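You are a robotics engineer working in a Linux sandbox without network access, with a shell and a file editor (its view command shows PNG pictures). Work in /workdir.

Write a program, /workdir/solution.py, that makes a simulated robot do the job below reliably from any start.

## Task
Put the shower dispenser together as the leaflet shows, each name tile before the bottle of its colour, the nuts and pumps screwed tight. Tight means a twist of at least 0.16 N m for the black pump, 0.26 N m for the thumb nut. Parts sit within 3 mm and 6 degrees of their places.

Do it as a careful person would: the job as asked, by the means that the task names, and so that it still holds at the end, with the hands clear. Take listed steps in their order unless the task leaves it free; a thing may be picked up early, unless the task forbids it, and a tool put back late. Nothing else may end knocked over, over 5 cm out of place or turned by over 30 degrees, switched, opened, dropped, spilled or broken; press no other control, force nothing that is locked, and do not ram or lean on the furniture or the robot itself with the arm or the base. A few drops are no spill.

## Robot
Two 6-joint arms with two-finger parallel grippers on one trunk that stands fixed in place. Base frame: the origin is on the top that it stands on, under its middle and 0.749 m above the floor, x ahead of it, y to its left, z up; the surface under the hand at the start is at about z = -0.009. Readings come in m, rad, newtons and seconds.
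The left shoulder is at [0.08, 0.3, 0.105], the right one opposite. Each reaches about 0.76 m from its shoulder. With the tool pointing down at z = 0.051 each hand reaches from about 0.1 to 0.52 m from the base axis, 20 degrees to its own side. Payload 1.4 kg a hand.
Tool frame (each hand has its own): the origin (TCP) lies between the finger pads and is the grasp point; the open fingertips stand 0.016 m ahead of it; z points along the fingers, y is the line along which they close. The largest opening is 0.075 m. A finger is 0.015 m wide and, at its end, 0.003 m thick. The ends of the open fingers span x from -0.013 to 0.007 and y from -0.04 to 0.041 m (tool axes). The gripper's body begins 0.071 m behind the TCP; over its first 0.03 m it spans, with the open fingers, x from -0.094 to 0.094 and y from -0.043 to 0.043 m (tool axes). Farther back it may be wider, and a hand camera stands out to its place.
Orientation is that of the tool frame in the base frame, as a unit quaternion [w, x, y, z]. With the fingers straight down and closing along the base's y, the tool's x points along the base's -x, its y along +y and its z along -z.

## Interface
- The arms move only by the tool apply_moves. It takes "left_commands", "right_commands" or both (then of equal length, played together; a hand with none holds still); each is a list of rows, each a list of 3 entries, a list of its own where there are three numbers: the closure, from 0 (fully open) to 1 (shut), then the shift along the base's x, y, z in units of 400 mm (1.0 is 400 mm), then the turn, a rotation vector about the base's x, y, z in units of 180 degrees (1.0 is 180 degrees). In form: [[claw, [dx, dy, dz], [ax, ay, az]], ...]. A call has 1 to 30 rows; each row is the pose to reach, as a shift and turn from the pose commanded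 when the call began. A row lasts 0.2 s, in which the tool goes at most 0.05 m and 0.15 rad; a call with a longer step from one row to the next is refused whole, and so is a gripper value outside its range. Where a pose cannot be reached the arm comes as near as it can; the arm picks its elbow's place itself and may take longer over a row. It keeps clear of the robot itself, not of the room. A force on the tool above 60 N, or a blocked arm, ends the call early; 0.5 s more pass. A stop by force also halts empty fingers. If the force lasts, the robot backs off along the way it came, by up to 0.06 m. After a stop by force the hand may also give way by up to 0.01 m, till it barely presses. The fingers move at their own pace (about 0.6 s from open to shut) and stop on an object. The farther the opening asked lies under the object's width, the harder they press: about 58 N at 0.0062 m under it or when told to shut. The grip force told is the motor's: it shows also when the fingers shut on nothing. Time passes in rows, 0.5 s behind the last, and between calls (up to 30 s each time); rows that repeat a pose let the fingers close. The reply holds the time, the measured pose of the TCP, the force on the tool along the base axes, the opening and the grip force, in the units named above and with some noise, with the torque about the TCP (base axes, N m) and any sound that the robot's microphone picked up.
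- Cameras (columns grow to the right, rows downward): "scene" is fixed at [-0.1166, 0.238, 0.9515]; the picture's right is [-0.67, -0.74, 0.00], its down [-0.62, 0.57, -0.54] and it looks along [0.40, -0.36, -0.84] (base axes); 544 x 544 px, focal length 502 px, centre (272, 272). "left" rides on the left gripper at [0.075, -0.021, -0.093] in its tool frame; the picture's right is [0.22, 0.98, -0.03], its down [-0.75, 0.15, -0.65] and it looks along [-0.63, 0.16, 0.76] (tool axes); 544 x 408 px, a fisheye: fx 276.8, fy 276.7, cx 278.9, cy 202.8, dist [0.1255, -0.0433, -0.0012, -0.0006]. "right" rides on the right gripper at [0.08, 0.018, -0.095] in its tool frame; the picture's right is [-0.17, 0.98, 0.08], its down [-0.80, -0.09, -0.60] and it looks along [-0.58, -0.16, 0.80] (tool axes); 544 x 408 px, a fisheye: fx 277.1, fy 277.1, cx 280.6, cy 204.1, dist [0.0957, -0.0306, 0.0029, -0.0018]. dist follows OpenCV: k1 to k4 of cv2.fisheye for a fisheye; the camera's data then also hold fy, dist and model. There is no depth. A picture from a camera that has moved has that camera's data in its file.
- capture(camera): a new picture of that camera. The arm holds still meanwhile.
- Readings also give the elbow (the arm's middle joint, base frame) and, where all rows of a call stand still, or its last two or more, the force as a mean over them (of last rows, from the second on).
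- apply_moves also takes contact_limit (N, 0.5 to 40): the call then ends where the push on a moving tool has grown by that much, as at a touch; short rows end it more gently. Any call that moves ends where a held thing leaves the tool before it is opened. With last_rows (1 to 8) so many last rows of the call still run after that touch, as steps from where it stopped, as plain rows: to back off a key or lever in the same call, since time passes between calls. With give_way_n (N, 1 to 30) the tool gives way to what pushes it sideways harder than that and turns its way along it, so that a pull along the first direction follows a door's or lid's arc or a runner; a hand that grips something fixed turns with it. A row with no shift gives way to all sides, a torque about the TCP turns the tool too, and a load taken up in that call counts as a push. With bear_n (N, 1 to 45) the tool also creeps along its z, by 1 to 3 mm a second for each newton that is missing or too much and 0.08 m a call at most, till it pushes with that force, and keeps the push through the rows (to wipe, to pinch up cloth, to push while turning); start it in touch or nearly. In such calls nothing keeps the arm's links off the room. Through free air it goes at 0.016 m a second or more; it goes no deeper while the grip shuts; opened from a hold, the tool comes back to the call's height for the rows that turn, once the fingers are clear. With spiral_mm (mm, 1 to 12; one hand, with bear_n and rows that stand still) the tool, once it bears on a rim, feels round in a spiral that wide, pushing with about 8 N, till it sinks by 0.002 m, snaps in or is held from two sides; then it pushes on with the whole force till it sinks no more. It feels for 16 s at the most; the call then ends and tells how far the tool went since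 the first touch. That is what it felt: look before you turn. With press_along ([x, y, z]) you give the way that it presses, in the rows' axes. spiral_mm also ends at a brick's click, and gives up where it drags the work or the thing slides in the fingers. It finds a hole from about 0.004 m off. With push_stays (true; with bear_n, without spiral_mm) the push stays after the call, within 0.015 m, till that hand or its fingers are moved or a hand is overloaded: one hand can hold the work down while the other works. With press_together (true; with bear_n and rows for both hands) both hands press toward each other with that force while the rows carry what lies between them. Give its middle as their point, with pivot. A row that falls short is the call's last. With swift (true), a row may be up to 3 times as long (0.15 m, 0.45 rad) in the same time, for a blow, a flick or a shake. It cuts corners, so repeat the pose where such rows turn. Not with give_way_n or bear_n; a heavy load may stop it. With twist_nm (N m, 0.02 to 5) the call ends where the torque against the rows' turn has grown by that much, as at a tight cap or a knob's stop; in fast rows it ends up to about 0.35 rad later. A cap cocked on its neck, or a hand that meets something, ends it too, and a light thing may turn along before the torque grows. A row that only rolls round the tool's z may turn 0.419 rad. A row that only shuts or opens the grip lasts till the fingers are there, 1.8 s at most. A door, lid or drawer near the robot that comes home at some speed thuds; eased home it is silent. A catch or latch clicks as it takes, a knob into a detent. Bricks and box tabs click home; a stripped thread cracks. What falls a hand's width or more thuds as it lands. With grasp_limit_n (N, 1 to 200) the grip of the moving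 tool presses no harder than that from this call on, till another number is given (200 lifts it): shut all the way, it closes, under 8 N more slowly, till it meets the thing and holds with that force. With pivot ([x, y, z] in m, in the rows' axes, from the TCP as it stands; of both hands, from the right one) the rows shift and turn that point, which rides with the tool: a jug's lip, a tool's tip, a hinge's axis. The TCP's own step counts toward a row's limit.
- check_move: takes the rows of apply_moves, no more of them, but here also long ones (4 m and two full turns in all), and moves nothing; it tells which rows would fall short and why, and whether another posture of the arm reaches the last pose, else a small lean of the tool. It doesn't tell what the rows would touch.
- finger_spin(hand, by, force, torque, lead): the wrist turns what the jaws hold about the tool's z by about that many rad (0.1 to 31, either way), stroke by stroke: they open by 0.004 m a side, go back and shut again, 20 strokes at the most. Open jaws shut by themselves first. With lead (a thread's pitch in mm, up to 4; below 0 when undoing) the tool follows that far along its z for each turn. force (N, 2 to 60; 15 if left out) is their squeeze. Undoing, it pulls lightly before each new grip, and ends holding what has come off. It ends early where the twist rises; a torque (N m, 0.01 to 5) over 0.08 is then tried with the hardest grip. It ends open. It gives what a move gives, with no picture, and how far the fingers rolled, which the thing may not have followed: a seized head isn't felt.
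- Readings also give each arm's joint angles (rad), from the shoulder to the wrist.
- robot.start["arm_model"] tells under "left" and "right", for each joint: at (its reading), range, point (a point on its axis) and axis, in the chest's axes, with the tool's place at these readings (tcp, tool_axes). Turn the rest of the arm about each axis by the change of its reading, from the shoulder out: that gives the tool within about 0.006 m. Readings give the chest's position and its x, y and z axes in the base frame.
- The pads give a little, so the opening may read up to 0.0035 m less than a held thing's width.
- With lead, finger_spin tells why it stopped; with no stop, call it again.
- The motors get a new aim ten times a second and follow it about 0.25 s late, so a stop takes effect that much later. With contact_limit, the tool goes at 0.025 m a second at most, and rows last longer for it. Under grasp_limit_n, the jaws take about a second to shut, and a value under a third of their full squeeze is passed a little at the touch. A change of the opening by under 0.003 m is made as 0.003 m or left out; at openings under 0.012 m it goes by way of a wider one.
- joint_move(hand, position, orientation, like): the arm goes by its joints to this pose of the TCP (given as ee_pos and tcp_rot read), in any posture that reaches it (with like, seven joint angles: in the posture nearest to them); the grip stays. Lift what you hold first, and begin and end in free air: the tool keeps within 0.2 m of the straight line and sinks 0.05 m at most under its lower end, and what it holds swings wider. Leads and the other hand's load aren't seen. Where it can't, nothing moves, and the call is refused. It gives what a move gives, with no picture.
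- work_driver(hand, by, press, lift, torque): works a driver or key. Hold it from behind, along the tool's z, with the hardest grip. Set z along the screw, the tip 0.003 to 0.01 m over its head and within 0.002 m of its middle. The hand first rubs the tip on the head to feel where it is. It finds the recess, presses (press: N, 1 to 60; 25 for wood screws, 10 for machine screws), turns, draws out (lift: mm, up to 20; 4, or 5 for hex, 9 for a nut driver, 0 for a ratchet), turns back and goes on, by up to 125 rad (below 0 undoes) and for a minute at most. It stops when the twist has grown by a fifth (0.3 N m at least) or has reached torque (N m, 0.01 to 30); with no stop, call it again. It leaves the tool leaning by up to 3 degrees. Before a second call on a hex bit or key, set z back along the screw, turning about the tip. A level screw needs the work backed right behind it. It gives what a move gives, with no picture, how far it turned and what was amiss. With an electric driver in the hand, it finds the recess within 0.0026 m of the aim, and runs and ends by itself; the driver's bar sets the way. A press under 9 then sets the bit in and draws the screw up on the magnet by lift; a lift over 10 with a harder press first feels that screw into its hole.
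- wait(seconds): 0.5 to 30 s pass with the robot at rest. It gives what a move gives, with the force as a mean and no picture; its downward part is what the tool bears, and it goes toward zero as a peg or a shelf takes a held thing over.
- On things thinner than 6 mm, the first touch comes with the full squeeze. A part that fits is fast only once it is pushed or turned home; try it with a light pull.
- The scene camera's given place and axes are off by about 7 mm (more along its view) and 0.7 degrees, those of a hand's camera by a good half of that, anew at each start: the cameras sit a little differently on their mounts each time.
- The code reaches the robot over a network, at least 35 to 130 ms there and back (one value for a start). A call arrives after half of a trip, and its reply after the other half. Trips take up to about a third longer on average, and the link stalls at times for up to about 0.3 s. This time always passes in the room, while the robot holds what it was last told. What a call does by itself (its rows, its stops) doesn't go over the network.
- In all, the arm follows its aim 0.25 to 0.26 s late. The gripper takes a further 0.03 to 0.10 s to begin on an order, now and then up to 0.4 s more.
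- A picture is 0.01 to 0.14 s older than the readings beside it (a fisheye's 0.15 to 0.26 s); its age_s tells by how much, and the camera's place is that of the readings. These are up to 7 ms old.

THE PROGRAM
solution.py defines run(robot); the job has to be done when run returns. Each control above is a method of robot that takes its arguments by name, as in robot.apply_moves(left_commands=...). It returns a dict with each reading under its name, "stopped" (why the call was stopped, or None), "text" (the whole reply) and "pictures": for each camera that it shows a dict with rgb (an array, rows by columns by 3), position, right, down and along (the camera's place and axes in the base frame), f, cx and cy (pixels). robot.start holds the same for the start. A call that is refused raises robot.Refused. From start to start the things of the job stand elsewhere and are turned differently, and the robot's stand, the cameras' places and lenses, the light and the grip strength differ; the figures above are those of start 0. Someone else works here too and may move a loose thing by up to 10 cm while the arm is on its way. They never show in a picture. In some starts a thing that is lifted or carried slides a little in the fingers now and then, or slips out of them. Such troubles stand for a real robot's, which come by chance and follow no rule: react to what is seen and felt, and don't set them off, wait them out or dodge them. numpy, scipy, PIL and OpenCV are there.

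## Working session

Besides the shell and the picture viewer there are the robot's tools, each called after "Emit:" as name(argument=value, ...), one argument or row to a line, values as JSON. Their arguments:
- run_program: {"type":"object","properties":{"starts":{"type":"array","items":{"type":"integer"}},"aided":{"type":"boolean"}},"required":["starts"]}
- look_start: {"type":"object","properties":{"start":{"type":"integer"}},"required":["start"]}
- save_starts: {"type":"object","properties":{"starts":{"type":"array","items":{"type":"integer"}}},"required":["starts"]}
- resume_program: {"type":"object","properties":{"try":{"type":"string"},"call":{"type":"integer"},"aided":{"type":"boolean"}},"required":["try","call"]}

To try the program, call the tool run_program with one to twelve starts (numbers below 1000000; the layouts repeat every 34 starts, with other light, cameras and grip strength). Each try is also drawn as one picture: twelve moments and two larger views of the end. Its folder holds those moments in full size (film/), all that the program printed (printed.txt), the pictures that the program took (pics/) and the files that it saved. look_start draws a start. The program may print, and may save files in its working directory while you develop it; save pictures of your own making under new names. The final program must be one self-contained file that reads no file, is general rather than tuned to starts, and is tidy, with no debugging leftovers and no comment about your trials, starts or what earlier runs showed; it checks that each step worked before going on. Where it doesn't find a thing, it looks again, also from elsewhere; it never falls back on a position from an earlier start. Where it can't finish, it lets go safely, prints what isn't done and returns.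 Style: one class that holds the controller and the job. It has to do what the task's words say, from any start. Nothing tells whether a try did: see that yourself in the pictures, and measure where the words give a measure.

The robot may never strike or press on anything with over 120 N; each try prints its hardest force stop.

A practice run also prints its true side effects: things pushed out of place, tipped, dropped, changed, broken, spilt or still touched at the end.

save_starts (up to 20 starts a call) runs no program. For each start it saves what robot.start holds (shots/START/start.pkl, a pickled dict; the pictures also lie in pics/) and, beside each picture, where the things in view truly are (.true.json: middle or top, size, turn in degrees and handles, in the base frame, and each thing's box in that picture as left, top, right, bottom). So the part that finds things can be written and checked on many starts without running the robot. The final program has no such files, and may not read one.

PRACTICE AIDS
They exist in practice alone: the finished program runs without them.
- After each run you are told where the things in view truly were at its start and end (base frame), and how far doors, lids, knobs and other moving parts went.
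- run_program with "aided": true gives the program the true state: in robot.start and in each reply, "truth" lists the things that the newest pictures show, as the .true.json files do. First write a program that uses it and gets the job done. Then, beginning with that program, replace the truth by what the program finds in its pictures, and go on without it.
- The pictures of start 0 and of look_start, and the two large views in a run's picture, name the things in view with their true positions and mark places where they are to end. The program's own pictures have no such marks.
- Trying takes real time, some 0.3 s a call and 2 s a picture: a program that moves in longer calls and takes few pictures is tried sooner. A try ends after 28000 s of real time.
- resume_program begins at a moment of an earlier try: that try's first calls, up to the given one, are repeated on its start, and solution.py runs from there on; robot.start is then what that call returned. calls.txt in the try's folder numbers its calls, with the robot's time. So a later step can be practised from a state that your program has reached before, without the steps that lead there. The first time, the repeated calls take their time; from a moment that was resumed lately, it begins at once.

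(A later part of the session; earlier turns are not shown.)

```bash
cd /workdir && cat src/30_vision.py src/35_calibration.py src/40_finding.py
```

```text
# ---------------------------------------------------------------- pictures

def make_view(picture):
    """A picture with its lens and its camera's pose as the robot reads it."""
    pose = shift(*picture["position"])
    left, _, right = np.linalg.svd(np.c_[picture["right"], picture["down"], picture["along"]])
    pose[:3, :3] = left @ right
    return Record(rgb=cv2.GaussianBlur(np.asarray(picture["rgb"], np.uint8), (0, 0), 0.6), pose=pose,
                  focal=np.array([picture["f"], picture["fy"]]),
                  centre=np.array([picture["cx"], picture["cy"]]), bend=np.r_[picture["dist"][::-1], 1])


def project(view, points):
    local = (points - view.pose[:3, 3]) @ view.pose[:3, :3]
    aside = length(local[..., :2]) + 1e-12
    angle = np.arctan2(aside, local[..., 2])
    radius = angle * np.polyval(view.bend, np.minimum(angle ** 2, 2))
    return local[..., :2] * (radius / aside)[..., None] * view.focal + view.centre


def sample(image, pixels, mode=cv2.INTER_LINEAR):
    """The image at an array of pixel positions; zero outside it."""
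    if not pixels.size:
        return np.zeros(pixels.shape[:-1] + image.shape[2:], image.dtype)
    values = cv2.remap(image, pixels.astype(np.float32).reshape(len(pixels), -1, 2), None, mode)
    return values.reshape(pixels.shape[:-1] + image.shape[2:])


def free_mask(view):
    """Non-zero where the picture shows neither the hand nor its own border."""
    mask = np.zeros(view.rgb.shape[:2], np.uint8)
    mask[3:-3, 3:-3] = 1
    rows, columns = np.indices(mask.shape)
    mask[np.hypot(columns - view.centre[0], rows - view.centre[1]) > 1.1 * view.focal[0]] = 0
    tool, opening = view.pose @ invert(view.arm.camera), view.opening
    sections = ((0.016, -0.006, 0.003), (-0.012, -0.03, 0.008), (-0.06, -0.075, 0.028), (-0.08, -0.075, 0.028))
    hulls = [[(x, sign * (opening / 2 + y), z) for z, back, thick in pair for x in (back, 0.0055) for y in (0, thick)]
             for sign in (1, -1) for pair in zip(sections, sections[1:])]
    hulls.append(list(itertools.product((-0.1, 0.005), (-0.06, 0, 0.06), (-0.06, -0.2))))
    for hull in hulls:
        outline = cv2.convexHull(project(view, apply(tool, np.array(hull))).round().astype(np.int32))
        cv2.fillConvexPoly(mask, outline, 0)
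    return cv2.erode(mask, np.ones((5, 5), np.uint8))


def in_sight(view, points, blockers=()):
    """Which points the view shows, given things that may hide them."""
    seen = sample(view.free, project(view, points), cv2.INTER_NEAREST) > 0
    if seen.any() and len(blockers):
        eye, middle = view.pose[:3, 3], points[seen].mean(0)
        centres = np.array([centre_of(thing) for thing in blockers]) - eye
        along = np.clip(centres @ unit(middle - eye), 0, length(middle - eye))
        aside = length(centres - along[:, None] * unit(middle - eye)) - length(points[seen] - middle).max()
        for thing, distance in zip(blockers, aside):
            if distance < thing.shape.radius:
                seen[seen] = ~hidden_by(thing.shape, thing.pose, eye, points[seen], 0.001)
    return seen


def outline(view, shape, pose, blockers=()):
    """The shape's visible edge points, their outward normals in the picture and their contrasts."""
    eye = (view.pose[:3, 3] - pose[:3, 3]) @ pose[:3, :3]
    points, tangent, face, beyond, rounding, contrast = np.split(shape.edges, [3, 6, 9, 12, 13], 1)
    toward = unit(eye - points)
    outward = np.cross(tangent, toward)
    crease = (dot(beyond, toward) > 0) & (dot(beyond, face) < 0.5)
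    seen = (dot(face, toward) >= 0) & (length(outward) > 0.3) & ~(crease & (rounding[:, 0] > 0))
    seen &= ~(crease & ((dot(beyond, toward) > dot(face, toward)) | contrast.any(1)))
    outward = unit(outward)
    local = points + rounding * outward
    world = apply(pose, local)
    seen[seen] = in_sight(view, world[seen], blockers)
    seen[seen] = ~hidden_by(shape, pose, view.pose[:3, 3], world[seen], -0.0018)
    pixels = project(view, world[seen])
    along = unit(project(view, apply(pose, local[seen] + 1e-4 * tangent[seen])) - pixels)
    return Record(view=view, points=local[seen], pixels=pixels, along=along,
                  normals=along[:, ::-1] * [-1, 1], contrast=contrast[seen], index=np.flatnonzero(seen))


def edge_strength(trace, offsets):
    """For each edge point, how much the picture looks like that edge at offsets along its normal."""
    steps = np.r_[offsets[0] - 1, offsets[0] - 0.5, offsets, offsets[-1] + 0.5, offsets[-1] + 1]
    pixels = trace.pixels[:, None] + steps[:, None] * trace.normals[:, None]
    lanes = np.array([sample(trace.view.rgb, pixels + k * trace.along[:, None]) for k in (-1.5, 0, 1.5)], np.float32)
    lanes /= lanes.mean((0, 2), keepdims=True) + 20
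    profile = lanes.mean(0)
    across = profile[:, :-4] - profile[:, 4:]
    lengthwise = length(lanes[0] - lanes[2])[:, 2:-2] / 1.5
    strength = np.where(trace.contrast.any(1)[:, None], dot(across, trace.contrast[:, None]), length(across))
    free = sample(trace.view.free, pixels[:, 2:-2], cv2.INTER_NEAREST)
    return np.maximum(strength - lengthwise, 0) * free


def edge_candidates(trace, reach, keep=3):
    """Offsets (px) and weights of the best few edges near each edge point."""
    offsets = np.arange(-np.ceil(reach), np.ceil(reach) + 0.1, 0.5)
    strength = edge_strength(trace, offsets)
    before, at, after = strength[:, :-2], strength[:, 1:-1], strength[:, 2:]
    peaks = np.where((at > before) & (at >= after) & (np.minimum(before, after) > 0), at, 0)
    places = offsets[1:-1] + 0.25 * (after - before) / np.maximum(2 * at - before - after, 1e-6) * (peaks > 0)
    best = np.argsort(-peaks, 1)[:, :keep]
    peaks = np.take_along_axis(peaks, best, 1)
    weights = peaks ** 2 / (peaks ** 2 + 0.06 ** 2) * np.sqrt(peaks / (peaks[:, :1] + 1e-9))
    return np.take_along_axis(places, best, 1), weights


def agreement(trace):
    """For each edge point, from 0 to 1, how well an edge in the picture bears it out."""
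    places, weights = edge_candidates(trace, 3)
    return (weights * np.exp(-(places / 1.3) ** 2)).max(1)


def fit_outline(views, shape, pose, spread, reaches, blockers=(), growth=0.0):
    """Move the shape until its outline lies on edges of the pictures.

    spread (6 x n) spans the likely steps from the given pose, and growth is the likely
    change in size; reaches (m) says how far to look for edges in each round. Gives the
    pose, the factor in size, the number of edge points in sight and the share found.
    """
    spread = np.block([[spread, np.zeros((6, 1))], [np.zeros(spread.shape[1]), growth]])
    moved = np.zeros(spread.shape[1])
    start, pieces = pose, [(shape.solids, shape.edges)]
    for reach in reaches:
        traces = [t for t in (outline(v, shape, pose, blockers) for v in views) if len(t.points) > 3]
        if not traces:
            break
        for trace in traces:
            world = apply(pose, trace.points)
            span = max(2.0, reach * trace.view.focal[0] / length(world - trace.view.pose[:3, 3]).mean())
            trace.places, trace.weights = edge_candidates(trace, span)
            slope = dot(project(trace.view, world + 1e-4 * np.eye(3)[:, None]) - trace.pixels, trace.normals).T / 1e-4
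            lever = world - pose[:3, 3]
            trace.slope = np.c_[slope, np.cross(lever, slope), dot(lever, slope)] @ spread
            trace.span = np.full((len(world), 1), span)
        slope, places, weights, span = (np.vstack([getattr(t, name) for t in traces])
                                        for name in ("slope", "places", "weights", "span"))
        step = np.zeros_like(moved)
        for share in (0.7, 0.5, 0.35, 0.25, 0.25):
            width = np.maximum(share * span, 0.7)
            pull = weights * np.exp(-0.5 * ((places - (slope @ step)[:, None]) / width) ** 2)
            pull /= (pull.sum(1, keepdims=True) + 0.3) * width ** 2
            step = np.linalg.solve(slope.T @ (slope * pull.sum(1)[:, None]) + np.eye(len(step)),
                                   slope.T @ dot(pull, places) - moved)
        moved += step
        pose, shape = nudge(start, spread[:6] @ moved), make_shape(pieces, 1 + spread[6] @ moved)
    found = np.concatenate([agreement(outline(v, shape, pose, blockers)) for v in views] + [[]])
    return Record(pose=pose, factor=1 + spread[6] @ moved, count=len(found), share=found.sum() / (len(found) + 5))
# ---------------------------------------------------------------- calibration

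CELL = 0.002
MAP_X, MAP_Y = np.arange(-0.2, 0.8, CELL), np.arange(-0.92, 0.92, CELL)


def map_pixels(view, height):
    """Where each cell of the table map, raised to the given height, lies in the picture."""
    x, y = np.meshgrid(MAP_X[::4] + 1.5 * CELL, MAP_Y[::4] + 1.5 * CELL, indexing="ij")
    points = np.stack([x, y, np.full_like(x, height)], -1)
    ray = view.pose[:3, 3] - points
    layers = np.dstack([project(view, points), length(ray) / ray[..., 2]]).astype(np.float32)
    layers = cv2.resize(layers, (len(MAP_Y), len(MAP_X)))
    pixels = np.ascontiguousarray(layers[..., :2])
    return pixels, sample(view.free, pixels, cv2.INTER_NEAREST) * (layers[..., 2] < 2.2)


def table_pattern(view):
    """The faint pattern of the table as seen from above, and where a whole patch of it shows."""
    pixels, seen = map_pixels(view, 0)
    grey = sample(np.log(cv2.cvtColor(view.rgb, cv2.COLOR_RGB2GRAY).astype(np.float32) + 8), pixels)
    detail = cv2.GaussianBlur(grey, (0, 0), 0.7) - cv2.GaussianBlur(grey, (0, 0), 3)
    usable = cv2.erode(seen * (np.abs(detail) < 0.11), np.ones((27, 27), np.uint8))
    return np.clip(128 + 1000 * detail, 0, 255).astype(np.uint8), usable[::12, ::12].copy()


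def patch_offset(patch, window):
    """How far from the window's middle the patch fits, or None if that isn't clear."""
    scores = cv2.matchTemplate(window, patch, cv2.TM_CCOEFF_NORMED)
    _, best, _, (column, row) = cv2.minMaxLoc(scores)
    near = scores[row - 1:row + 2, column - 1:column + 2]
    if best < 0.7 or near.shape != (3, 3):
        return None
    mixed = (near[0, 2] + near[2, 0] - near[0, 0] - near[2, 2]) / 4
    sharpness = np.array([[3 * best - near[:, 1].sum(), mixed], [mixed, 3 * best - near[1].sum()]])
    if np.linalg.eigvalsh(sharpness)[0] < 0.04:
        return None
    fine = np.linalg.solve(sharpness, [near[2, 1] - near[0, 1], near[1, 2] - near[1, 0]]) / 2
    return fine + [row, column] - len(scores) // 2


def match_table(views, reach):
    """Rows of two view numbers and the rays by which both see one spot of the table."""
    patterns, usable = zip(*(table_pattern(view) for view in views))
    usable = np.array(usable)
    eyes = np.array([view.pose[:3, 3] for view in views])
    matches = []
    for i, j in np.argwhere(usable[:, 4:-4, 4:-4].sum(0) > 1) + 4:
        spot = np.array([MAP_X[12 * i], MAP_Y[12 * j], 0])
        first, *others = sorted(np.flatnonzero(usable[:, i, j]), key=lambda n: length(eyes[n] - spot))
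        patch, window = (np.s_[12 * i - r:12 * i + r + 1, 12 * j - r:12 * j + r + 1] for r in (12, 12 + reach))
        for other in others:
            offset = patch_offset(patterns[first][patch], patterns[other][window])
            if offset is not None:
                matches.append(np.r_[first, other, unit(spot - eyes[first]) @ views[first].pose[:3, :3],
                                     unit(spot + np.r_[CELL * offset, 0] - eyes[other]) @ views[other].pose[:3, :3]])
    return np.array(matches).reshape(-1, 8)


def match_equations(poses, matches, tolerance):
    """Normal equations of the matches for a shift and turn of each camera."""
    first, second = matches[:, :2].T.astype(int)
    ray, seen = (np.einsum("nij,nj->ni", poses[n, :3, :3], r)
                 for n, r in ((first, matches[:, 2:5]), (second, matches[:, 5:])))
    ray /= ray[:, 2:]
    lever = -ray * poses[first, 2, 3:]
    baseline = poses[first, :3, 3] - poses[second, :3, 3]
    aside = unit(np.cross(seen, baseline))
    axes = np.stack([aside, np.cross(seen, aside)], 1)
    expected = unit(baseline + lever)[:, None]
    miss = dot(axes, expected)
    by_spot = (axes - miss[..., None] * expected) / length(baseline + lever)[:, None, None]
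    by_eye = by_spot - dot(by_spot, ray[:, None])[..., None] * Z
    rows = np.concatenate([by_eye, np.cross(lever[:, None], by_eye), -by_spot, np.cross(axes, seen[:, None]),
                           miss[..., None]], -1)
    rows *= (1 / tolerance / (2 + np.cumsum(miss ** 2, 1) / tolerance ** 2))[..., None]
    size = 6 * len(poses) + 1
    index = np.c_[6 * first[:, None] + np.arange(6), 6 * second[:, None] + np.arange(6), np.full(len(first), size - 1)]
    normal = np.bincount((index[:, :, None] * size + index[:, None]).ravel(),
                         (rows.swapaxes(1, 2) @ rows).ravel(), size ** 2).reshape(size, size)
    return normal[:-1, :-1], normal[:-1, -1]


def set_trim(arm, trim):
    arm.trim = trim
    arm.base = nudge(arm.stated_base, trim[BASE_TRIMS])
    arm.camera = nudge(arm.stated_camera, trim[CAMERA_TRIMS])


def calibrate(arms, views, reaches):
    """Set the arms' trims and the views' poses so that all views agree on the table's pattern."""
    count = 6 * len(views)
    mean = np.r_[np.zeros(count), TRIM_MEAN, TRIM_MEAN]
    spread = np.r_[np.full(count, 0.07 * DEG), TRIM_SPREAD, TRIM_SPREAD]
    trims = dict(zip((arm.name for arm in arms), np.arange(count, len(mean)).reshape(2, -1)))
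    state = np.r_[mean[:count], arms[0].trim, arms[1].trim]
    for reach in reaches:
        matches = match_table(views, reach)
        for tolerance in np.geomspace(0.002 * reach, 0.001 + 0.0001 * reach, 6 + reach // 5):
            effect = np.zeros((count, len(state)))
            for arm in arms:
                set_trim(arm, state[trims[arm.name]])
            for n, view in enumerate(views):
                arm, own = view.arm, np.s_[6 * n:6 * n + 6]
                q = view.reading + view.terms @ arm.trim[JOINT_TRIMS] + state[own]
                tool = tool_pose(arm.base, q)
                view.pose = tool @ arm.camera
                by_base = np.eye(6)
                by_base[:3, 3:] = np.cross(view.pose[:3, 3] - arm.base[:3, 3], np.eye(3))
                effect[own, own] = jacobian(arm.base, q, view.pose[:3, 3])
                effect[own, trims[arm.name]] = np.c_[effect[own, own] @ view.terms,
                                                     np.kron(np.eye(2), tool[:3, :3]), by_base]
            normal, slope = match_equations(np.array([view.pose for view in views]), matches, tolerance)
            state = state - np.linalg.solve(effect.T @ normal @ effect + np.diag(spread ** -2),
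                                            effect.T @ slope + (state - mean) / spread ** 2)
        for view in views:
            view.free = free_mask(view)
    return len(matches)
# ---------------------------------------------------------------- finding things

def flat(across, turning, up=0.0005, tipping=0.0):
    """Spread of a pose for fit_outline."""
    return np.diag([across, across, up, tipping, tipping, turning])


def mosaic_slopes(views, height, blockers):
    """Colour gradients along x and y of all views laid over each other at the given height."""
    total = np.zeros((len(MAP_X), len(MAP_Y), 3), np.float32)
    count = np.zeros(total.shape[:2], np.float32)
    solids = [corners for thing in blockers for corners in corners_of(thing) if corners[:, 2].max() > height + 0.02]
    for view in views:
        pixels, seen = map_pixels(view, height)
        eye = view.pose[:3, 3]
        for corners in solids:
            drop = np.clip(eye[2] - corners[:, 2:], 0.05, eye[2] - height)
            shadow = (eye + (corners - eye) * (eye[2] - height) / drop)[:, 1::-1] - [MAP_Y[0], MAP_X[0]]
            cv2.fillConvexPoly(seen, cv2.convexHull((shadow / CELL).astype(np.int32)), 0)
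        detail = np.log(view.rgb + np.float32(15))
        detail -= cv2.blur(detail, (31, 31))
        cv2.accumulate(sample(detail, pixels), total, seen)
        count += seen
    total /= count[..., None] + 0.3
    return [cv2.Sobel(total, -1, dx, 1 - dx, scale=0.25) for dx in (0, 1)]


def plan_view(shape, rest):
    """Height of the resting shape's main outline from above, and its points, directions and contrasts."""
    above = Record(pose=shift(0.01, 0.02, 20) @ turn("x", np.pi), focal=1, centre=1, bend=[1], free=np.ones((3, 3)))
    trace = outline(above, shape, rest)
    points = apply(rest, trace.points)
    level = np.abs(points[:, 2] - points[:, 2:]) < 0.009
    chosen = np.flatnonzero(level[level.sum(1).argmax()])
    chosen = chosen[np.linspace(0, len(chosen) - 1, min(len(chosen), 60)).astype(int)]
    directions = np.arctan2(-trace.normals[chosen, 1], trace.normals[chosen, 0])
    return points[chosen, 2].mean(), points[chosen], directions, trace.contrast[chosen]


def likely_poses(views, shape, rest, yaws, area, blockers, count):
    """The poses on the table, within the area (a mask of the map), that fit the pictures best."""
    height, points, directions, contrasts = plan_view(shape, rest)
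    along_x, along_y = mosaic_slopes(views, height, blockers)
    rows, columns = np.nonzero(area)
    top, bottom, left, right, pad = rows.min(), rows.max() + 1, columns.min(), columns.max() + 1, 128

    @functools.cache
    def response(sector, contrast):
        cosine, sine = math.cos(sector * np.pi / 8), math.sin(sector * np.pi / 8)
        across, along = cosine * along_x + sine * along_y, cosine * along_y - sine * along_x
        if any(contrast):
            across, along = (cv2.transform(slope, -np.array([contrast])) for slope in (across, along))
        else:
            across, along = (np.sqrt(cv2.transform(slope ** 2, np.ones((1, 3)))) for slope in (across, along))
        strength = cv2.dilate(np.maximum(across - np.abs(along), 0), None) ** 2
        return np.pad((255 * strength / (strength + 0.1 ** 2)).astype(np.uint8), pad)

    best = np.zeros((bottom - top, right - left), np.uint16)
    best_yaw = np.zeros(best.shape, np.float32)
    for yaw in yaws:
        cells = (apply(turn("z", yaw), points)[:, :2] / CELL).round().astype(int) + pad
        sectors = ((directions + yaw) * 8 / np.pi).round() % np.where(contrasts.any(1), 16, 8)
        score = np.zeros_like(best)
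        for (i, j), sector, contrast in zip(cells, sectors, contrasts):
            score += response(sector, tuple(contrast))[top + i:bottom + i, left + j:right + j]
        best_yaw[score > best] = yaw
        np.maximum(best, score, out=best)
    best *= area[top:bottom, left:right]
    poses = []
    for _ in range(count):
        j, i = cv2.minMaxLoc(best)[3]
        poses.append(shift(MAP_X[top + i], MAP_Y[left + j]) @ turn("z", float(best_yaw[i, j])) @ rest)
        cv2.circle(best, (j, i), 7, 0, -1)
    return poses


def best_views(views, thing, blockers, count=7):
    """The views that show most of the thing from nearby."""
    points = apply(thing.pose, thing.shape.edges[::9, :3])
    worth = [in_sight(v, points, blockers).mean() / length(v.pose[:3, 3] - centre_of(thing)) for v in views]
    return [views[n] for n in np.argsort(worth)[::-1][:count] if worth[n]]


def colour_of(views, thing, blockers):
    """Which of the three colours a bottle or a tile has."""
    point = thing.pose[:3, 3] + 1.4 * thing.pose[:3, :3] @ thing.shape.centre
    seen = [sample(v.rgb, project(v, point[None]))[0] for v in views if in_sight(v, point[None], blockers)[0]]
    redness = np.median([np.log((red + 3.0) / (green + 3.0)) for red, green, _ in seen] or 0)
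    return "orange" if redness > 0.38 else "teal" if redness < -0.2 else "cream"
```

```bash
cd /workdir && cat src/50_motion.py src/55_paths.py src/60_seeing.py solution.py build.py dev/core.py dev/t_det.py
```

```text
# ---------------------------------------------------------------- the job

RAISED = np.array([0, 0, 1.3, 1.45, 0, 0])
PARKED = np.array([0, -0.65, 1.7, 1.35, 0, 0])
# Postures (shoulder to roll) that keep the hand high and near its base, and the swings to look from.
SURVEY = (((-0.1, 1.3, 1.45, -0.8, 1.9), (-1.4, -0.7, 0, 0.7, 1.4)), ((-0.5, 1.9, 1.45, -1.2, 1.7), (1.2, 0, -1.2)),
          ((-0.3, 1.45, 1.48, 0, 0), (-0.8, 0, 0.8)), ((-0.5, 1.9, 1.45, 1.2, -1.7), (1.2, 0, -1.2)),
          ((-0.1, 1.3, 1.45, 0.8, -1.9), (-1.4, -0.7, 0, 0.7, 1.4)))


class Setback(Exception):
    """A step did not work; the job takes stock and tries again."""


class DispenserAssembly:
    """Controls both arms and does the job."""

    def __init__(self, robot):
        self.robot = robot
        self.table = -0.005
        self.scale = 1.0
        self.things = robot_fixtures()
        self.random = np.random.default_rng(0)
        self.arms = [Record(name=name, side=side, trim=TRIM_MEAN, reading=np.zeros(6), heading=0.0, closure=0.0,
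                            part=None, grasp=None) for name, side in (("left", 1), ("right", -1))]
        self.read(robot.start)
        for arm in self.arms:
            arm.command = arm.reading
            arm.mount = invert(tool_pose(arm.side, arm.reading)) @ make_view(robot.start["pictures"][arm.name]).pose

    # ------------------------------------------------------------ moving

    def read(self, reply):
        """Take in the readings and work out where the hands truly are."""
        self.reply = reply
        for arm in self.arms:
            pose = shift(*reply[arm.name + "_ee_pos"])
            pose[:3, :3] = Rotation.from_quat(np.roll(reply[arm.name + "_tcp_rot"], -1)).as_matrix()
            reading = joint_angles(arm.side, pose)
            arm.heading = np.clip(arm.heading + (reading[0] - arm.reading[0]) / TRIM_MEAN[10], -1, 1)
            arm.reading = reading
            arm.q = reading + self.error(arm, reading)
            arm.tool = tool_pose(arm.side, arm.q)
            arm.opening = reply[arm.name + "_gripper_width"]
            if arm.part:
                arm.part.pose = arm.tool @ invert(arm.grasp)

    def error(self, arm, q):
        return error_terms(arm.side, q, arm.heading) @ arm.trim[:13]

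    def send(self, arm, aims, **options):
        """Command these true joint angles, one row for each."""
        commands = np.clip([q - self.error(arm, q) for q in aims], JOINT_LOW, JOINT_HIGH)
        commands = subdivide(arm.side, [arm.command, *commands], 0.048)
        for first in range(0, len(commands), 30):
            origin, batch = tool_pose(arm.side, arm.command), commands[first:first + 30]
            steps = [gap(origin, pose) for pose in tool_pose(arm.side, batch)]
            rows = [[arm.closure, (step[:3] / 0.4).tolist(), (step[3:] / np.pi).tolist()] for step in steps]
            self.read(self.robot.apply_moves(**{arm.name + "_commands": rows}, **options))
            arm.command = batch[-1]
            if self.reply["stopped"]:
                arm.command = arm.reading
                raise Setback(self.reply["stopped"])

    def follow(self, arm, path, step=0.042):
        """Move along the joint path, each joint's command leading by its friction."""
        aims = subdivide(arm.side, [arm.q, *path], step)
        lead = 0.8 * DEAD_BAND * np.tanh(np.diff([arm.q, *aims], axis=0) * len(aims) / 0.004)
        self.send(arm, [*(aims + lead), aims[-1] + lead[-1], aims[-1]])

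    def open_to(self, arm, opening, **options):
        arm.closure = float(np.clip(1 - opening / FULL_OPENING, 0, 1))
        self.send(arm, [arm.q], **options)
    # ------------------------------------------------------------ keeping clear

    def balls(self, arm, q, opening, part=None, grasp=None):
        """Balls that fill the hand, what it holds and the arm, for each row of joint angles."""
        points, axes, tool = linkage(arm.side, q)
        local = hand_balls(arm.side, opening)
        if part:
            edges = part.shape.edges[::7]
            local = np.r_[local, np.c_[apply(invert(grasp), edges[:, :3]), edges[:, 12]]]
        hand = np.dstack([apply(tool, local[:, :3]), np.tile(local[:, 3], (len(q), 1))])
        return hand, link_balls(points, axes)

    def clearances(self, arm, q, opening, part=None, grasp=None):
        """For each row of joint angles, the distances (up to 0.04) to each thing, the table and the arms."""
        hand, links = self.balls(arm, q, opening, part, grasp)
        balls = np.concatenate([hand, links[:, 1:]], 1)
        columns = []
        for thing in self.things:
            shape, distance = thing.shape, np.full(balls.shape[:2], 0.04)
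            if thing is not part:
                local = (balls[..., :3] - thing.pose[:3, 3]) @ thing.pose[:3, :3]
                near = np.maximum(shape.low - local, local - shape.high).max(-1) < balls[..., 3] + 0.04
                distance[near] = distance_to(shape, local[near]) - balls[near, 3]
            columns.append(distance.min(1))
        columns.append((balls[..., 2] - balls[..., 3]).min(1) - self.table)
        other = self.other(arm)
        others = np.concatenate(self.balls(other, other.q[None], other.opening), 1)[:, np.r_[0, -18:0]]
        for first, second in ((hand[:, ::3], links[:, :3]), (balls[:, ::3], others)):
            spacing = length(first[:, :, None, :3] - second[:, None, :, :3])
            columns.append((spacing - first[:, :, None, 3] - second[:, None, :, 3]).min((1, 2)))
        return np.minimum(np.stack(columns, 1), 0.04)

    def other(self, arm):
        return self.arms[arm is self.arms[0]]

    def room(self, arm, q):
        """How far the joints are from their limits; negative where they can't take these angles."""
        q = q - arm.trim[:6]
        return np.nan_to_num(np.minimum(q - JOINT_LOW, JOINT_HIGH - q).min(-1) - 0.03, nan=-1.0)
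    # ------------------------------------------------------------ seeing

    def look(self, arm):
        """A picture from the hand's camera, with the camera's true pose."""
        view = make_view(self.robot.capture(camera=arm.name)["pictures"][arm.name])
        view.side, view.mount = arm.side, arm.mount
        view.reading = joint_angles(arm.side, view.pose @ invert(arm.mount))
        view.terms = error_terms(arm.side, view.reading, arm.heading)
        view.pose = camera_pose(arm.side, view.reading + view.terms @ arm.trim[:13], arm.mount, arm.trim)
        self.mask_hand(arm, view)
        return view

    def mask_hand(self, arm, view):
        view.free = free_mask(view, view.pose @ invert(nudge(arm.mount, arm.trim[13:])), arm.opening)

    def survey(self):
        """Pictures of the whole table from above."""
        views = []
        for arm in self.arms:
            self.follow(arm, [RAISED, PARKED])
            self.open_to(arm, 0.013)
        for arm in self.arms:
            for q in (np.r_[swing, posture] for posture, swings in SURVEY for swing in swings):
                while self.clearances(arm, q[None], arm.opening).min() < 0.04 and abs(q[0]) > 0.5:
                    q[0] *= 0.85
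                self.follow(arm, [q])
                views.append(self.look(arm))
            self.follow(arm, [PARKED])
        return views
import os,sys
os.environ['OPENBLAS_NUM_THREADS']='1'
sys.path.insert(0,'/workdir/dev')
from sol import *
import pickle,time
class Rec:
    def __init__(s,r): s.r=r;s.start=r.start;s.T={};s.pics=[]
    def __getattr__(s,k): return getattr(s.r,k)
    def capture(s,camera):
        o=s.r.capture(camera=camera)
        for t in o.get('truth') or []: s.T[t['name'],tuple(t['centre'])]=t
        return o
def run(robot):
    r=Rec(robot);j=DispenserAssembly(r);V=j.survey();j.robot=None
    j.reply={k:v for k,v in j.reply.items() if k!='pictures'}
    pickle.dump((j,V,list(r.T.values())),open('survey.pkl','wb'));print(j.reply['clock'])
"""python build.py -> dev/sol.py (the final program); `python build.py final` also copies it to solution.py"""
import glob,sys,re
parts=[open(f).read().strip('\n') for f in sorted(glob.glob('/workdir/src/*.py'))]
s=''
for p in parts: s+=('' if not s else '\n\n' if p.startswith('    ') else '\n\n\n')+p
s+='\n';compile(s,'sol','exec')
open('/workdir/dev/sol.py','w').write(s)
if 'final' in sys.argv: open('/workdir/solution.py','w').write(s)
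print(s.count('\n'),'lines; long:',[i+1 for i,l in enumerate(s.split('\n')) if len(l)>120])
import os
os.environ.setdefault('OPENBLAS_NUM_THREADS','1')
import glob,pickle,sys,time,json
for _f in sorted(glob.glob('/workdir/src/[0-4]*.py')): exec(compile(open(_f).read(),_f,'exec'))
from mont import mont
np.set_printoptions(precision=3,suppress=True,linewidth=170)
def gam(im,g=.7): return (255*(im/255.)**g).astype(np.uint8)
def overlay(view,items,size=400,pad=12,blockers=(),box_=None):
    tr=[outline(view,s,p,blockers) for s,p in items]
    P=np.vstack([t.pixels for t in tr]+[np.zeros((0,2))])
    if box_ is not None: lo,hi=np.array(box_[0],float),np.array(box_[1],float)
    elif len(P)<2: lo,hi=np.zeros(2),np.array([544.,408])
    else: lo,hi=P.min(0)-pad,P.max(0)+pad
    k=size/max(hi-lo);c=(lo+hi)/2
    M=np.array([[k,0,size/2-k*c[0]],[0,k,size/2-k*c[1]]])
    im=gam(cv2.warpAffine(np.ascontiguousarray(view.rgb[...,::-1]),M,(size,size),flags=cv2.INTER_CUBIC))
    for t in tr:
        for p,a in zip(t.pixels,agreement(t)): cv2.circle(im,tuple(np.round((k*p+M[:,2])*4).astype(int)),5,(0,int(255*a),int(255*(1-a))),-1,cv2.LINE_AA,2)
    return im
from core import *
cv2.setNumThreads(1)
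for n in sys.argv[1:]:
    V,T=pickle.load(open(f'../data/{n}.pkl','rb'));st=[t for t in T if 'stand' in t['name']][0];s=st['size'][0]/.3
    B=robot_fixtures([V[0].arm,V[-1].arm]);area=np.ones((len(MAP_X),len(MAP_Y)),bool)
    for kind,name,rest,yaws,sc,cnt in(('stand','stand',shift(),np.arange(-160,-20,2),1,2),('bottle','bottle',shift(),np.arange(0,90,10),s,6),('pump holder','pump holder',None,np.arange(0,180,3),s,2),('tile holder','tile holder',shift(),np.arange(0,180,3),s,2),('bar','locking',shift(z=.014),np.arange(0,180,2),s,2),('nut','nut',shift(),[0],s,7),('pump','black pump',shift(z=.0155*s)@turn('y',-np.pi/2),np.arange(0,360,5),s,7)):
        TT=[t for t in T if name in t['name']]
        if not TT: continue
        if rest is None: rest=shift() if TT[0]['tilt']==0 else shift(-.05*s,0,.105*s)@turn('y',np.pi/2)
        t0=time.time();th=make_thing(kind,shift(),sc);P=likely_poses(V,th.shape,rest,np.array(yaws)*DEG,area,B,cnt);t1=time.time();o='';new=[]
        for p in P:
            th=make_thing(kind,p,sc);f=fit_outline(best_views(V,th,B),th.shape,p,flat(.005,.1,.001,.15*(kind=='pump')),[.012,.006,.004,.003][kind!='stand':],B,.05*(kind=='stand'));th.pose=f.pose
            d=min(length(centre_of(th)[:2]-t['centre'][:2]) for t in TT);o+=' %.2f(%.0f)'%(f.share,d*1e3)
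            if kind=='stand' and not new:o+=' s%.3f'%(f.factor/s)
            if d<.02:new.append(th)
        B=B+new;print(n,kind,'%.1f %.1f'%(t1-t0,time.time()-t1),o)
```

View /workdir/start0/pics/000_scene.png

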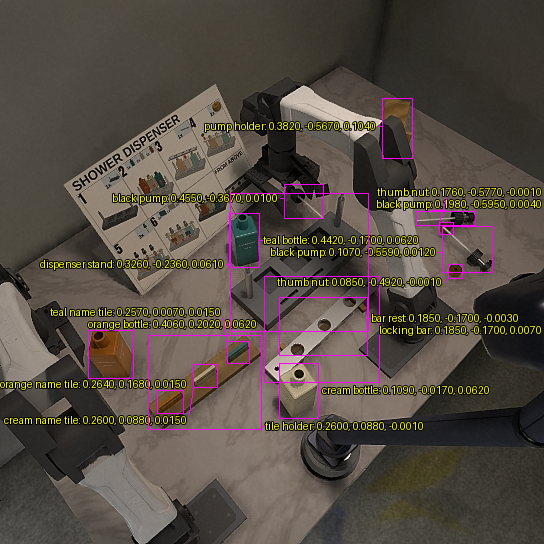

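View /workdir/v/lay.png

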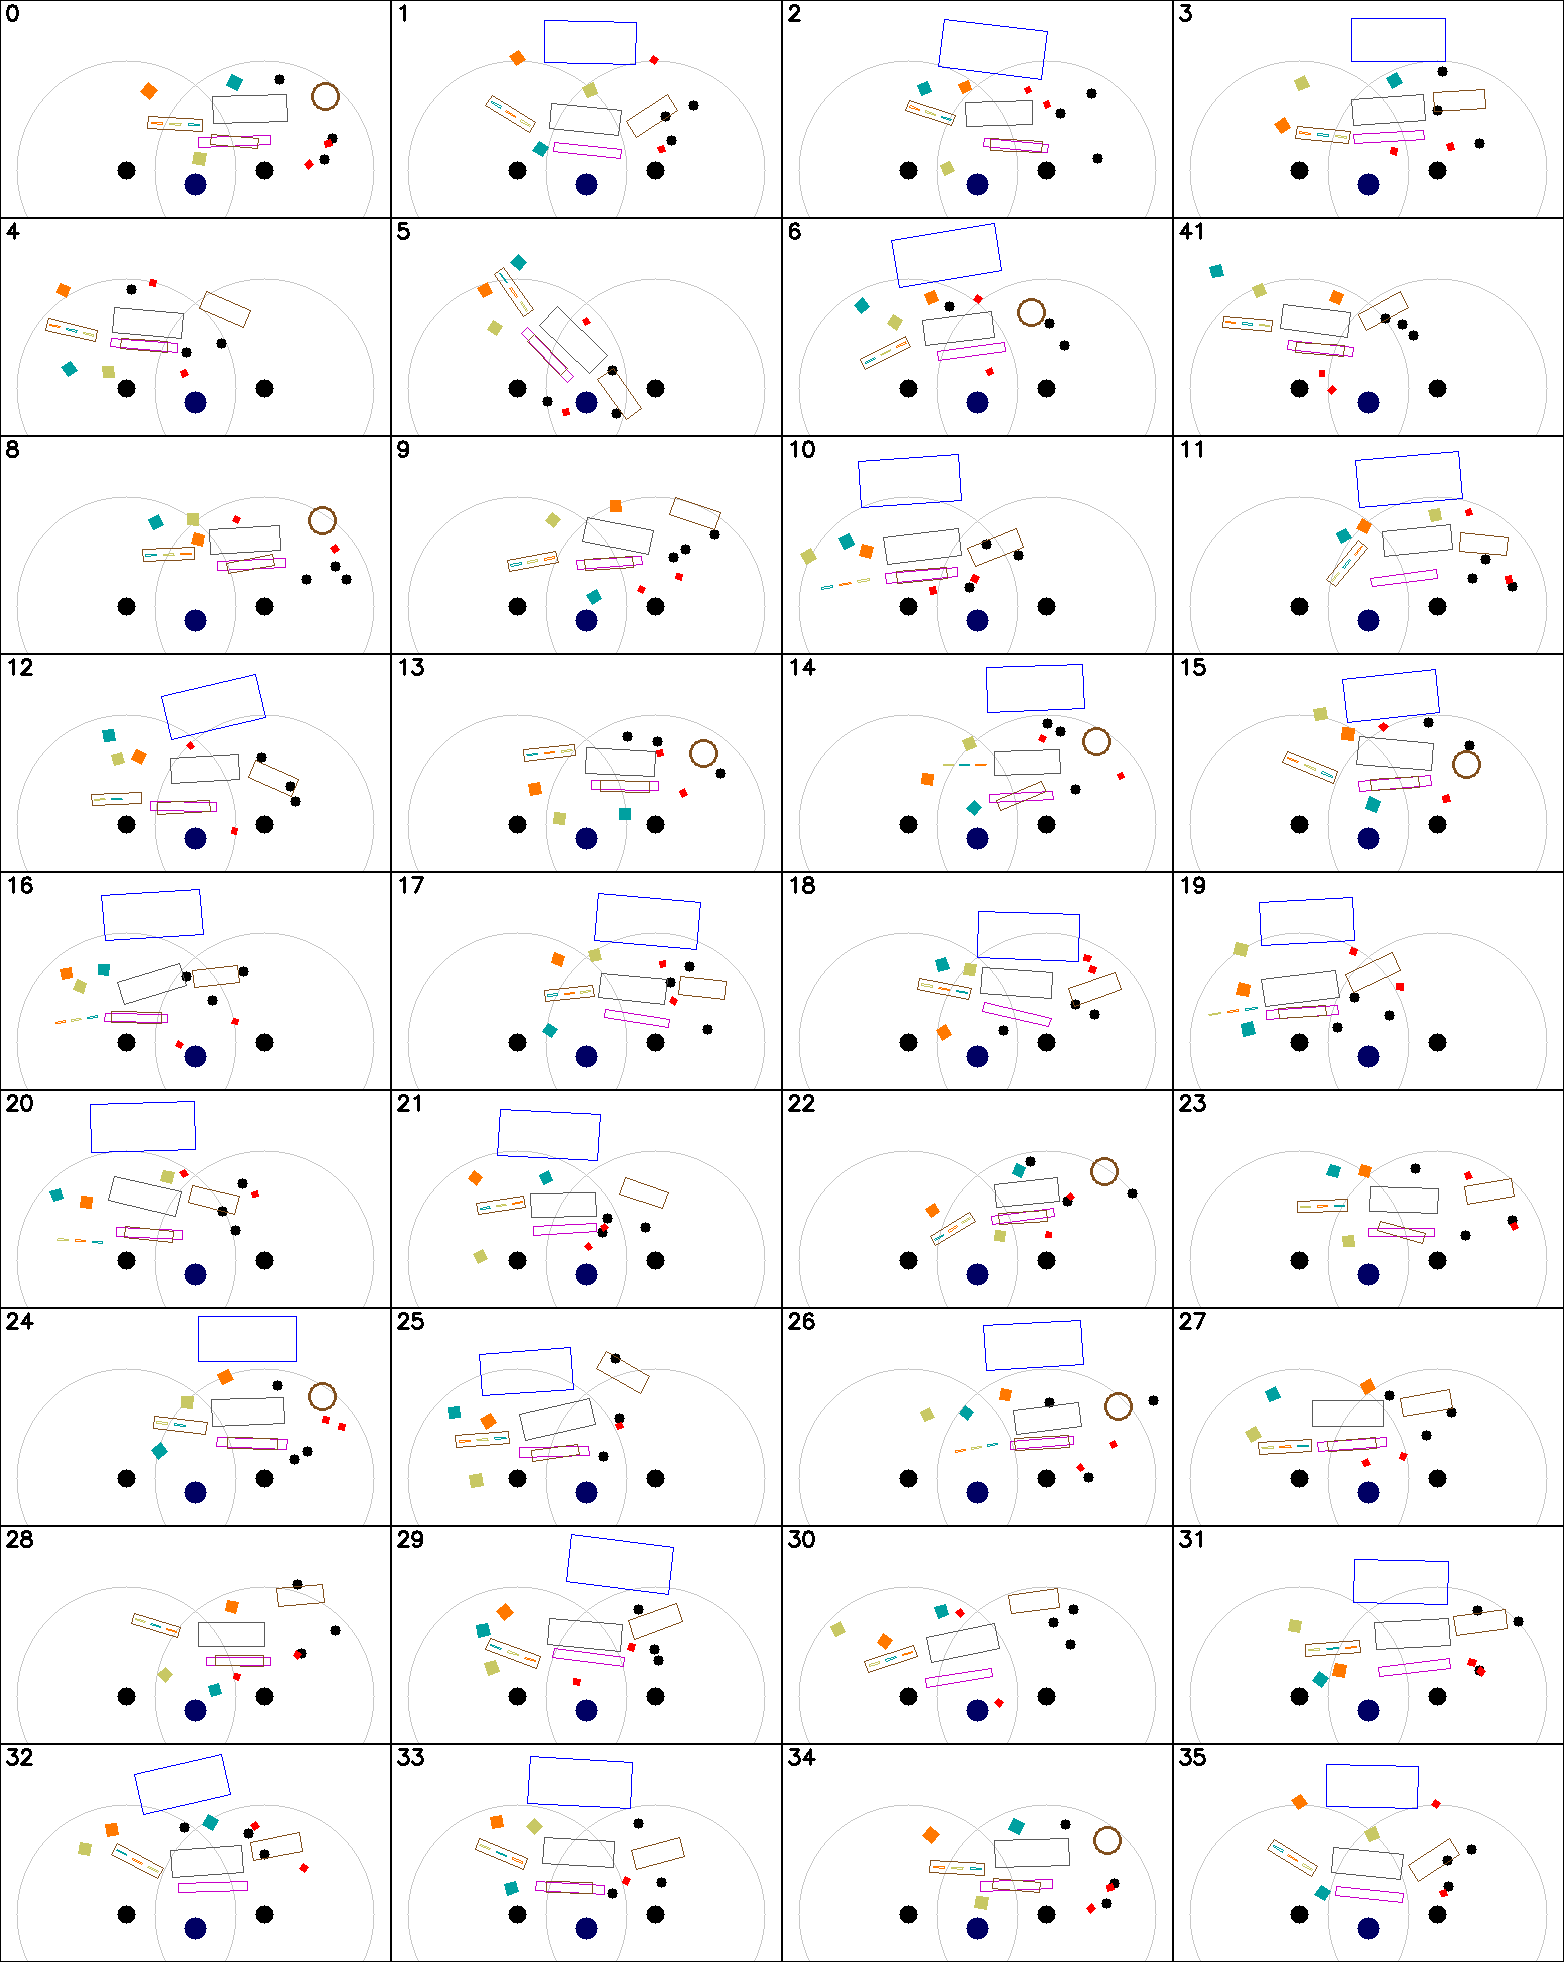

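```bash
cd /workdir && cat lay.py dev/mont.py dev/meas1.py dev/prep.py; cat shots/0/pics/*scene*.true.json | head -c 3000; ls runs
```

```text
import json,os,cv2,numpy as np,sys
def things(i):
    seen=set();out=[]
    for c in ('scene','left','right'):
        for t in json.load(open(f'/workdir/shots/{i}/pics/000_{c}.true.json'))['things']:
            key=(t['name'],tuple(t['centre']))
            if key in seen: continue
            seen.add(key);out.append(t)
    return out
def draw(i,S=230):
    W,H=int(1.7*S),int(0.95*S)
    im=np.full((H,W,3),255,np.uint8)
    P=lambda x,y:(int((0.85-y)*S),int((0.8-x)*S))
    col={'orange':(0,120,255),'cream':(100,200,200),'teal':(160,160,0),'black':(0,0,0),'thumb':(0,0,255),'locking':(200,0,200),'dispenser':(90,90,90),'tile':(30,80,130),'pump':(30,80,130),'bar':(30,80,130),'leaflet':(255,0,0)}
    for y in(.3,-.3):
        cv2.circle(im,P(.06,y),int(.04*S),(0,0,0),-1)
        cv2.circle(im,P(.06,y),int(.48*S),(200,200,200),1)
    cv2.circle(im,P(0,0),int(.05*S),(100,0,0),-1)
    for t in things(i):
        c=t['centre'];s=t['size'];a=np.radians(t['yaw']);k=col[t['name'].split()[0]]
        if t['name']=='black pump':
            cv2.circle(im,P(c[0],c[1]),5,k,-1);continue
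        if t['name']=='pump holder' and t['tilt']==90:
            cv2.circle(im,P(c[0],c[1]),int(.06*S),k,2 if t['foot_top_z'][1]>.15 else 1);continue
        u=np.array([np.cos(a),np.sin(a)])*s[0]/2;v=np.array([-np.sin(a),np.cos(a)])*s[1]/2
        pts=np.array([P(*(np.array(c[:2])+e*u+f*v)) for e,f in((1,1),(1,-1),(-1,-1),(-1,1))])
        if 'bottle' in t['name'] or 'nut' in t['name']: cv2.fillPoly(im,[pts],k)
        else: cv2.polylines(im,[pts],True,k,1)
    cv2.putText(im,str(i),(5,20),0,.7,(0,0,0),2);cv2.rectangle(im,(0,0),(W-1,H-1),(0,0,0),1)
    return im
if __name__=='__main__':
    ids=[i if i!=7 else 41 for i in range(34)]+[34,35]
    ims=[draw(i) for i in ids]
    cv2.imwrite('v/lay.png',np.vstack([np.hstack(ims[j:j+4]) for j in range(0,36,4)]))
import cv2,numpy as np,pickle,sys
def mont(ims,cols,out,labels=None,scale=1):
    L=[]
    H=max(i.shape[0] for i in ims);W=max(i.shape[1] for i in ims)
    for k,im in enumerate(ims):
        a=np.zeros((H,W,3),np.uint8);a[:im.shape[0],:im.shape[1]]=im
        if scale!=1:a=cv2.resize(a,None,fx=scale,fy=scale,interpolation=cv2.INTER_CUBIC if scale>1 else cv2.INTER_AREA)
        if labels is not None: cv2.putText(a,str(labels[k]),(4,16),0,.55,(0,255,255),1)
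        L.append(a)
    while len(L)%cols:L.append(np.zeros_like(L[0]))
    cv2.imwrite(out,np.vstack([np.hstack(L[j:j+cols]) for j in range(0,len(L),cols)]),[1,90] if out.endswith('jpg') else [])
if __name__=='__main__':
    log=pickle.load(open(sys.argv[1]+'/log.pkl','rb'));ids=eval(sys.argv[2])
    mont([log[i]['pic']['rgb'][...,::-1] for i in ids],int(sys.argv[3]),'/workdir/v/a.jpg',[f"{i} {log[i]['tag']}" for i in ids],float(sys.argv[4]) if len(sys.argv)>4 else 1)
from meas0 import *
def pfit(f,p0,inst,free=(0,1,5),reaches=(.008,.005,.003,.002,.002,.002),sig=.002):
    names=list(p0);p=np.array([p0[k] for k in names]);pi=p.copy()
    mk=lambda p,s:make_shape(f(**dict(zip(names,p))),s)
    sp=np.diag([.004,.004,.004,.05,.05,.05])[:,free]
    for I in inst: I['pose']=fit_outline(I['V'],mk(p,I['s']),I['pose'],sp,[.008,.004])[0]
    for r in reaches:
        n=len(p);N=n+len(free)*len(inst);H=np.eye(N)*1e2;H[:n,:n]=np.eye(n)/sig**2;g=np.zeros(N);g[:n]=(pi-p)/sig**2
        for k,I in enumerate(inst):
            S=mk(p,I['s']);D=[mk(p+1e-7*np.eye(n)[j],I['s']).edges-S.edges for j in range(n)];pose=I['pose']
            for v in I['V']:
                t=outline(v,S,pose)
                if len(t.points)<5: continue
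                W=apply(pose,t.points);rp=max(2,r*277/length(W-v.pose[:3,3]).mean());pl,w=edge_candidates(t,rp)
                sl=np.stack([dot(project(v,W+1e-4*a)-t.pixels,t.normals) for a in(X,Y,Z)],1)/1e-4
                out=unit(t.points-S.edges[t.index,:3])
                J=np.zeros((len(W),N))
                for j in range(n): J[:,j]=dot(sl@pose[:3,:3],D[j][t.index,:3]+out*D[j][t.index,12:13])/1e-7
                J[:,n+k*len(free):n+(k+1)*len(free)]=np.c_[sl,np.cross(W-pose[:3,3],sl)][:,free]
                w=w*np.exp(-.5*(pl/(rp*.4))**2);w/=w.sum(1,keepdims=True)+.3
                H+=J.T@(J*w.sum(1)[:,None]);g+=J.T@dot(w,pl)
        d=np.linalg.solve(H,g);p=p+d[:n]
        for k,I in enumerate(inst): I['pose']=nudge(I['pose'],np.eye(6)[:,free]@d[n+k*len(free):n+(k+1)*len(free)])
    print(f.__name__,{k:round(1000*float(v),1) for k,v in zip(names,p)})
    ims=[]
    for I in inst:
        S=mk(p,I['s']);v=max(I['V'],key=lambda v:len(outline(v,S,I['pose']).points)/length(v.pose[:3,3]-I['pose'][:3,3]))
        ims.append(overlay(v,[(S,I['pose'])]))
    return ims
def stand(L,W,H,pk,py,sy,sl,sw,pitch,px,pr,ph,sr,sh):
    P=[box((0,0,H/2),(L,W,H),.0091)]
    for i in(-1,0,1): P+=[recess(np.array([i*pitch,py,H]),pk,pk,.0085),recess(np.array([i*pitch,sy,H]),sl,sw,.008)]
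    for i in(-1,1): P+=[cylinder(i*px,py,H,ph,pr,.01,ends=()),cylinder(i*px,py,ph,sh,sr,.008,ends=(1,),count=6),rim(np.array([i*px,py,ph]),pr,1,ANY,False,8)]
    return P
def bottle(w,h,ro,nr,top,ir):
    return [box((0,0,h/2),(w,w,h),.0062,ro),cylinder(0,0,h,top,nr,.0052,ends=()),rim(np.array([0,0,top]),ir)]
def bar(L,W,pitch,r,px,r2):
    return [box((0,0,.003),(L,W,.006),.01)]+[rim(np.array([i*pitch,0,.006]),r,1,ANY) for i in(-1,0,1)]+[rim(np.array([i*px,0,.006]),r2,count=8) for i in(-1,1)]
def nut(r,h,ir): return [cylinder(0,0,0,h,r,.005,YELLOW),rim(np.array([0,0,h]),ir,count=8)]
if __name__=='__main__':
    R={run:(load(run),s,zt) for run,s,zt in((33,.308/.3,-.00655),(16,.283/.3,-.0082),(3,.315/.3,-.006))}
    def inst(key,z=None):
        return [dict(V=V,s=s,pose=shift(*t['centre'][:2],zt if z is None else t['foot_top_z'][0])@turn('z',t['yaw']*DEG)) for (V,T),s,zt in R.values() for t in T if key in t['name']]
    ims=pfit(stand,dict(L=.3,W=.11,H=.027,pk=.05,py=.016,sy=-.04,sl=.048,sw=.008,pitch=.075,px=.13,pr=.007,ph=.113,sr=.003,sh=.13),inst('stand'))
    ims+=pfit(bottle,dict(w=.048,h=.106,ro=.004,nr=.011,top=.132,ir=.008),inst('teal bottle')+inst('orange bottle'))[::2]
    ims+=pfit(bar,dict(L=.29,W=.038,pitch=.075,r=.0125,px=.13,r2=.004),inst('locking',1),(0,1,2,5))[:1]
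    ims+=pfit(nut,dict(r=.013,h=.015,ir=.003),inst('nut'))[:1]
    mont(ims,4,'../v/b.jpg')
"""convert run-010 surveys -> /workdir/data/N.pkl = (views, truth)"""
from core import *
import sol
cv2.setNumThreads(1)
q=np.array([.3,.2,1.2,1,.5,.7]);print(np.abs(error_terms(q,1)-sol.error_terms(1,q,1)).max())
for f in sorted(glob.glob('../runs/010_*/survey.pkl')):
    n=f.split('start')[1].split('/')[0];j,V,T=pickle.load(open(f,'rb'));t=time.time()
    for a in j.arms:
        a.stated_base=shift(.06,.3*a.side,.105);a.stated_camera=a.mount;set_trim(a,TRIM_MEAN)
        for v in V:
            if v.side==a.side: v.arm=a;v.opening=a.opening;v.pose=tool_pose(a.base,v.reading+v.terms@a.trim[:13])@a.camera
    m=calibrate(j.arms,V,(32,10,3));print(n,m,'%.1fs'%(time.time()-t),*[a.trim[19:]*1e3 for a in j.arms])
    pickle.dump((V,T),open(f'../data/{n}.pkl','wb'))
{"time_s": 0.0, "things": [{"name": "orange bottle", "centre": [0.406, 0.202, 0.062], "size": [0.052, 0.052, 0.142], "yaw": 49.0, "tilt": 0, "foot_top_z": [-0.009, 0.133], "box": [88, 330, 133, 378]}, {"name": "orange name tile", "centre": [0.264, 0.168, 0.015], "size": [0.05, 0.006, 0.037], "yaw": -93.0, "tilt": 0, "foot_top_z": [-0.003, 0.034], "box": [157, 390, 183, 413]}, {"name": "cream bottle", "centre": [0.109, -0.017, 0.062], "size": [0.052, 0.052, 0.142], "yaw": -9.0, "tilt": 0, "foot_top_z": [-0.009, 0.133], "box": [279, 363, 318, 418]}, {"name": "cream name tile", "centre": [0.26, 0.088, 0.015], "size": [0.05, 0.006, 0.037], "yaw": -93.0, "tilt": 0, "foot_top_z": [-0.003, 0.034], "box": [193, 364, 217, 387]}, {"name": "teal bottle", "centre": [0.442, -0.17, 0.062], "size": [0.052, 0.052, 0.142], "yaw": -24.0, "tilt": 0, "foot_top_z": [-0.009, 0.133], "box": [229, 213, 259, 267]}, {"name": "teal name tile", "centre":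 [0.257, 0.007, 0.015], "size": [0.05, 0.006, 0.037], "yaw": 87.0, "tilt": 0, "foot_top_z": [-0.003, 0.034], "box": [227, 341, 249, 363]}, {"name": "locking bar", "centre": [0.185, -0.17, 0.007], "size": [0.313, 0.041, 0.006], "yaw": 92.0, "tilt": 0, "foot_top_z": [0.004, 0.01], "box": [264, 276, 379, 382]}, {"name": "black pump", "centre": [0.107, -0.559, 0.012], "size": [0.033, 0.049, 0.141], "yaw": -120.0, "tilt": 101, "foot_top_z": [-0.024, 0.049], "box": [442, 226, 492, 272]}, {"name": "black pump", "centre": [0.198, -0.595, 0.004], "size": [0.033, 0.049, 0.141], "yaw": -37.0, "tilt": 90, "foot_top_z": [-0.022, 0.03], "box": [416, 211, 475, 225]}, {"name": "black pump", "centre": [0.455, -0.367, 0.01], "size": [0.033, 0.049, 0.141], "yaw": 59.0, "tilt": 99, "foot_top_z": [-0.024, 0.045], "box": [284, 184, 323, 218]}, {"name": "thumb nut", "centre": [0.085, -0.492, -0.001], "size": [0.029, 0.028, 0.016], "yaw": 129.0, "tilt": 0, "foot_top_z": [-0.009, 0.007], "box": [448, 264, 462, 278]}, {"name": "thumb nut", "centre": [0.176, -0.577, -0.001], "size": [0.029, 0.028, 0.016], "yaw": -165.0, "tilt": 0, "foot_top_z": [-0.009, 0.007], "box": [439, 222, 453, 234]}, {"name": "dispenser stand", "centre": [0.326, -0.236, 0.061], "size": [0.324, 0.119, 0.14], "yaw": -88.0, "tilt": 0, "foot_top_z": [-0.009, 0.131], "box": [230, 193, 368, 331]}, {"name": "tile holder", "centre": [0.26, 0.088, -0.001], "size": [0.237, 0.054, 0.017], "yaw": -93.0, "tilt": 0, "foot_top_z": [-0.009, 0.008], "box": [148, 335, 261, 429]}, {"name": "pump holder", "centre": [0.382, -0.567, 0.104], "size": [0.227, 0.086, 0.108], "yaw": -57.0, "tilt": 90, "foot_top_z": [-0.009, 0.217], "box": [382, 98, 412, 158]}, {"name": "bar rest", "centre": [0.185, -0.17, -0.003], "size": [0.206, 0.046, 0.013], "yaw":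 -95.0, "tilt": 0, "foot_top_z": [-0.009, 0.004], "box": [279, 297, 367, 355]}]}003_start0
004_start0
005_start16
005_start3
005_start33
006_start3
007_start3
008_start3
009_start3
010_start34
010_start35
010_start36
010_start37
010_start38
010_start39
010_start40
010_start41
010_start42
010_start43
010_start44
010_start45
```

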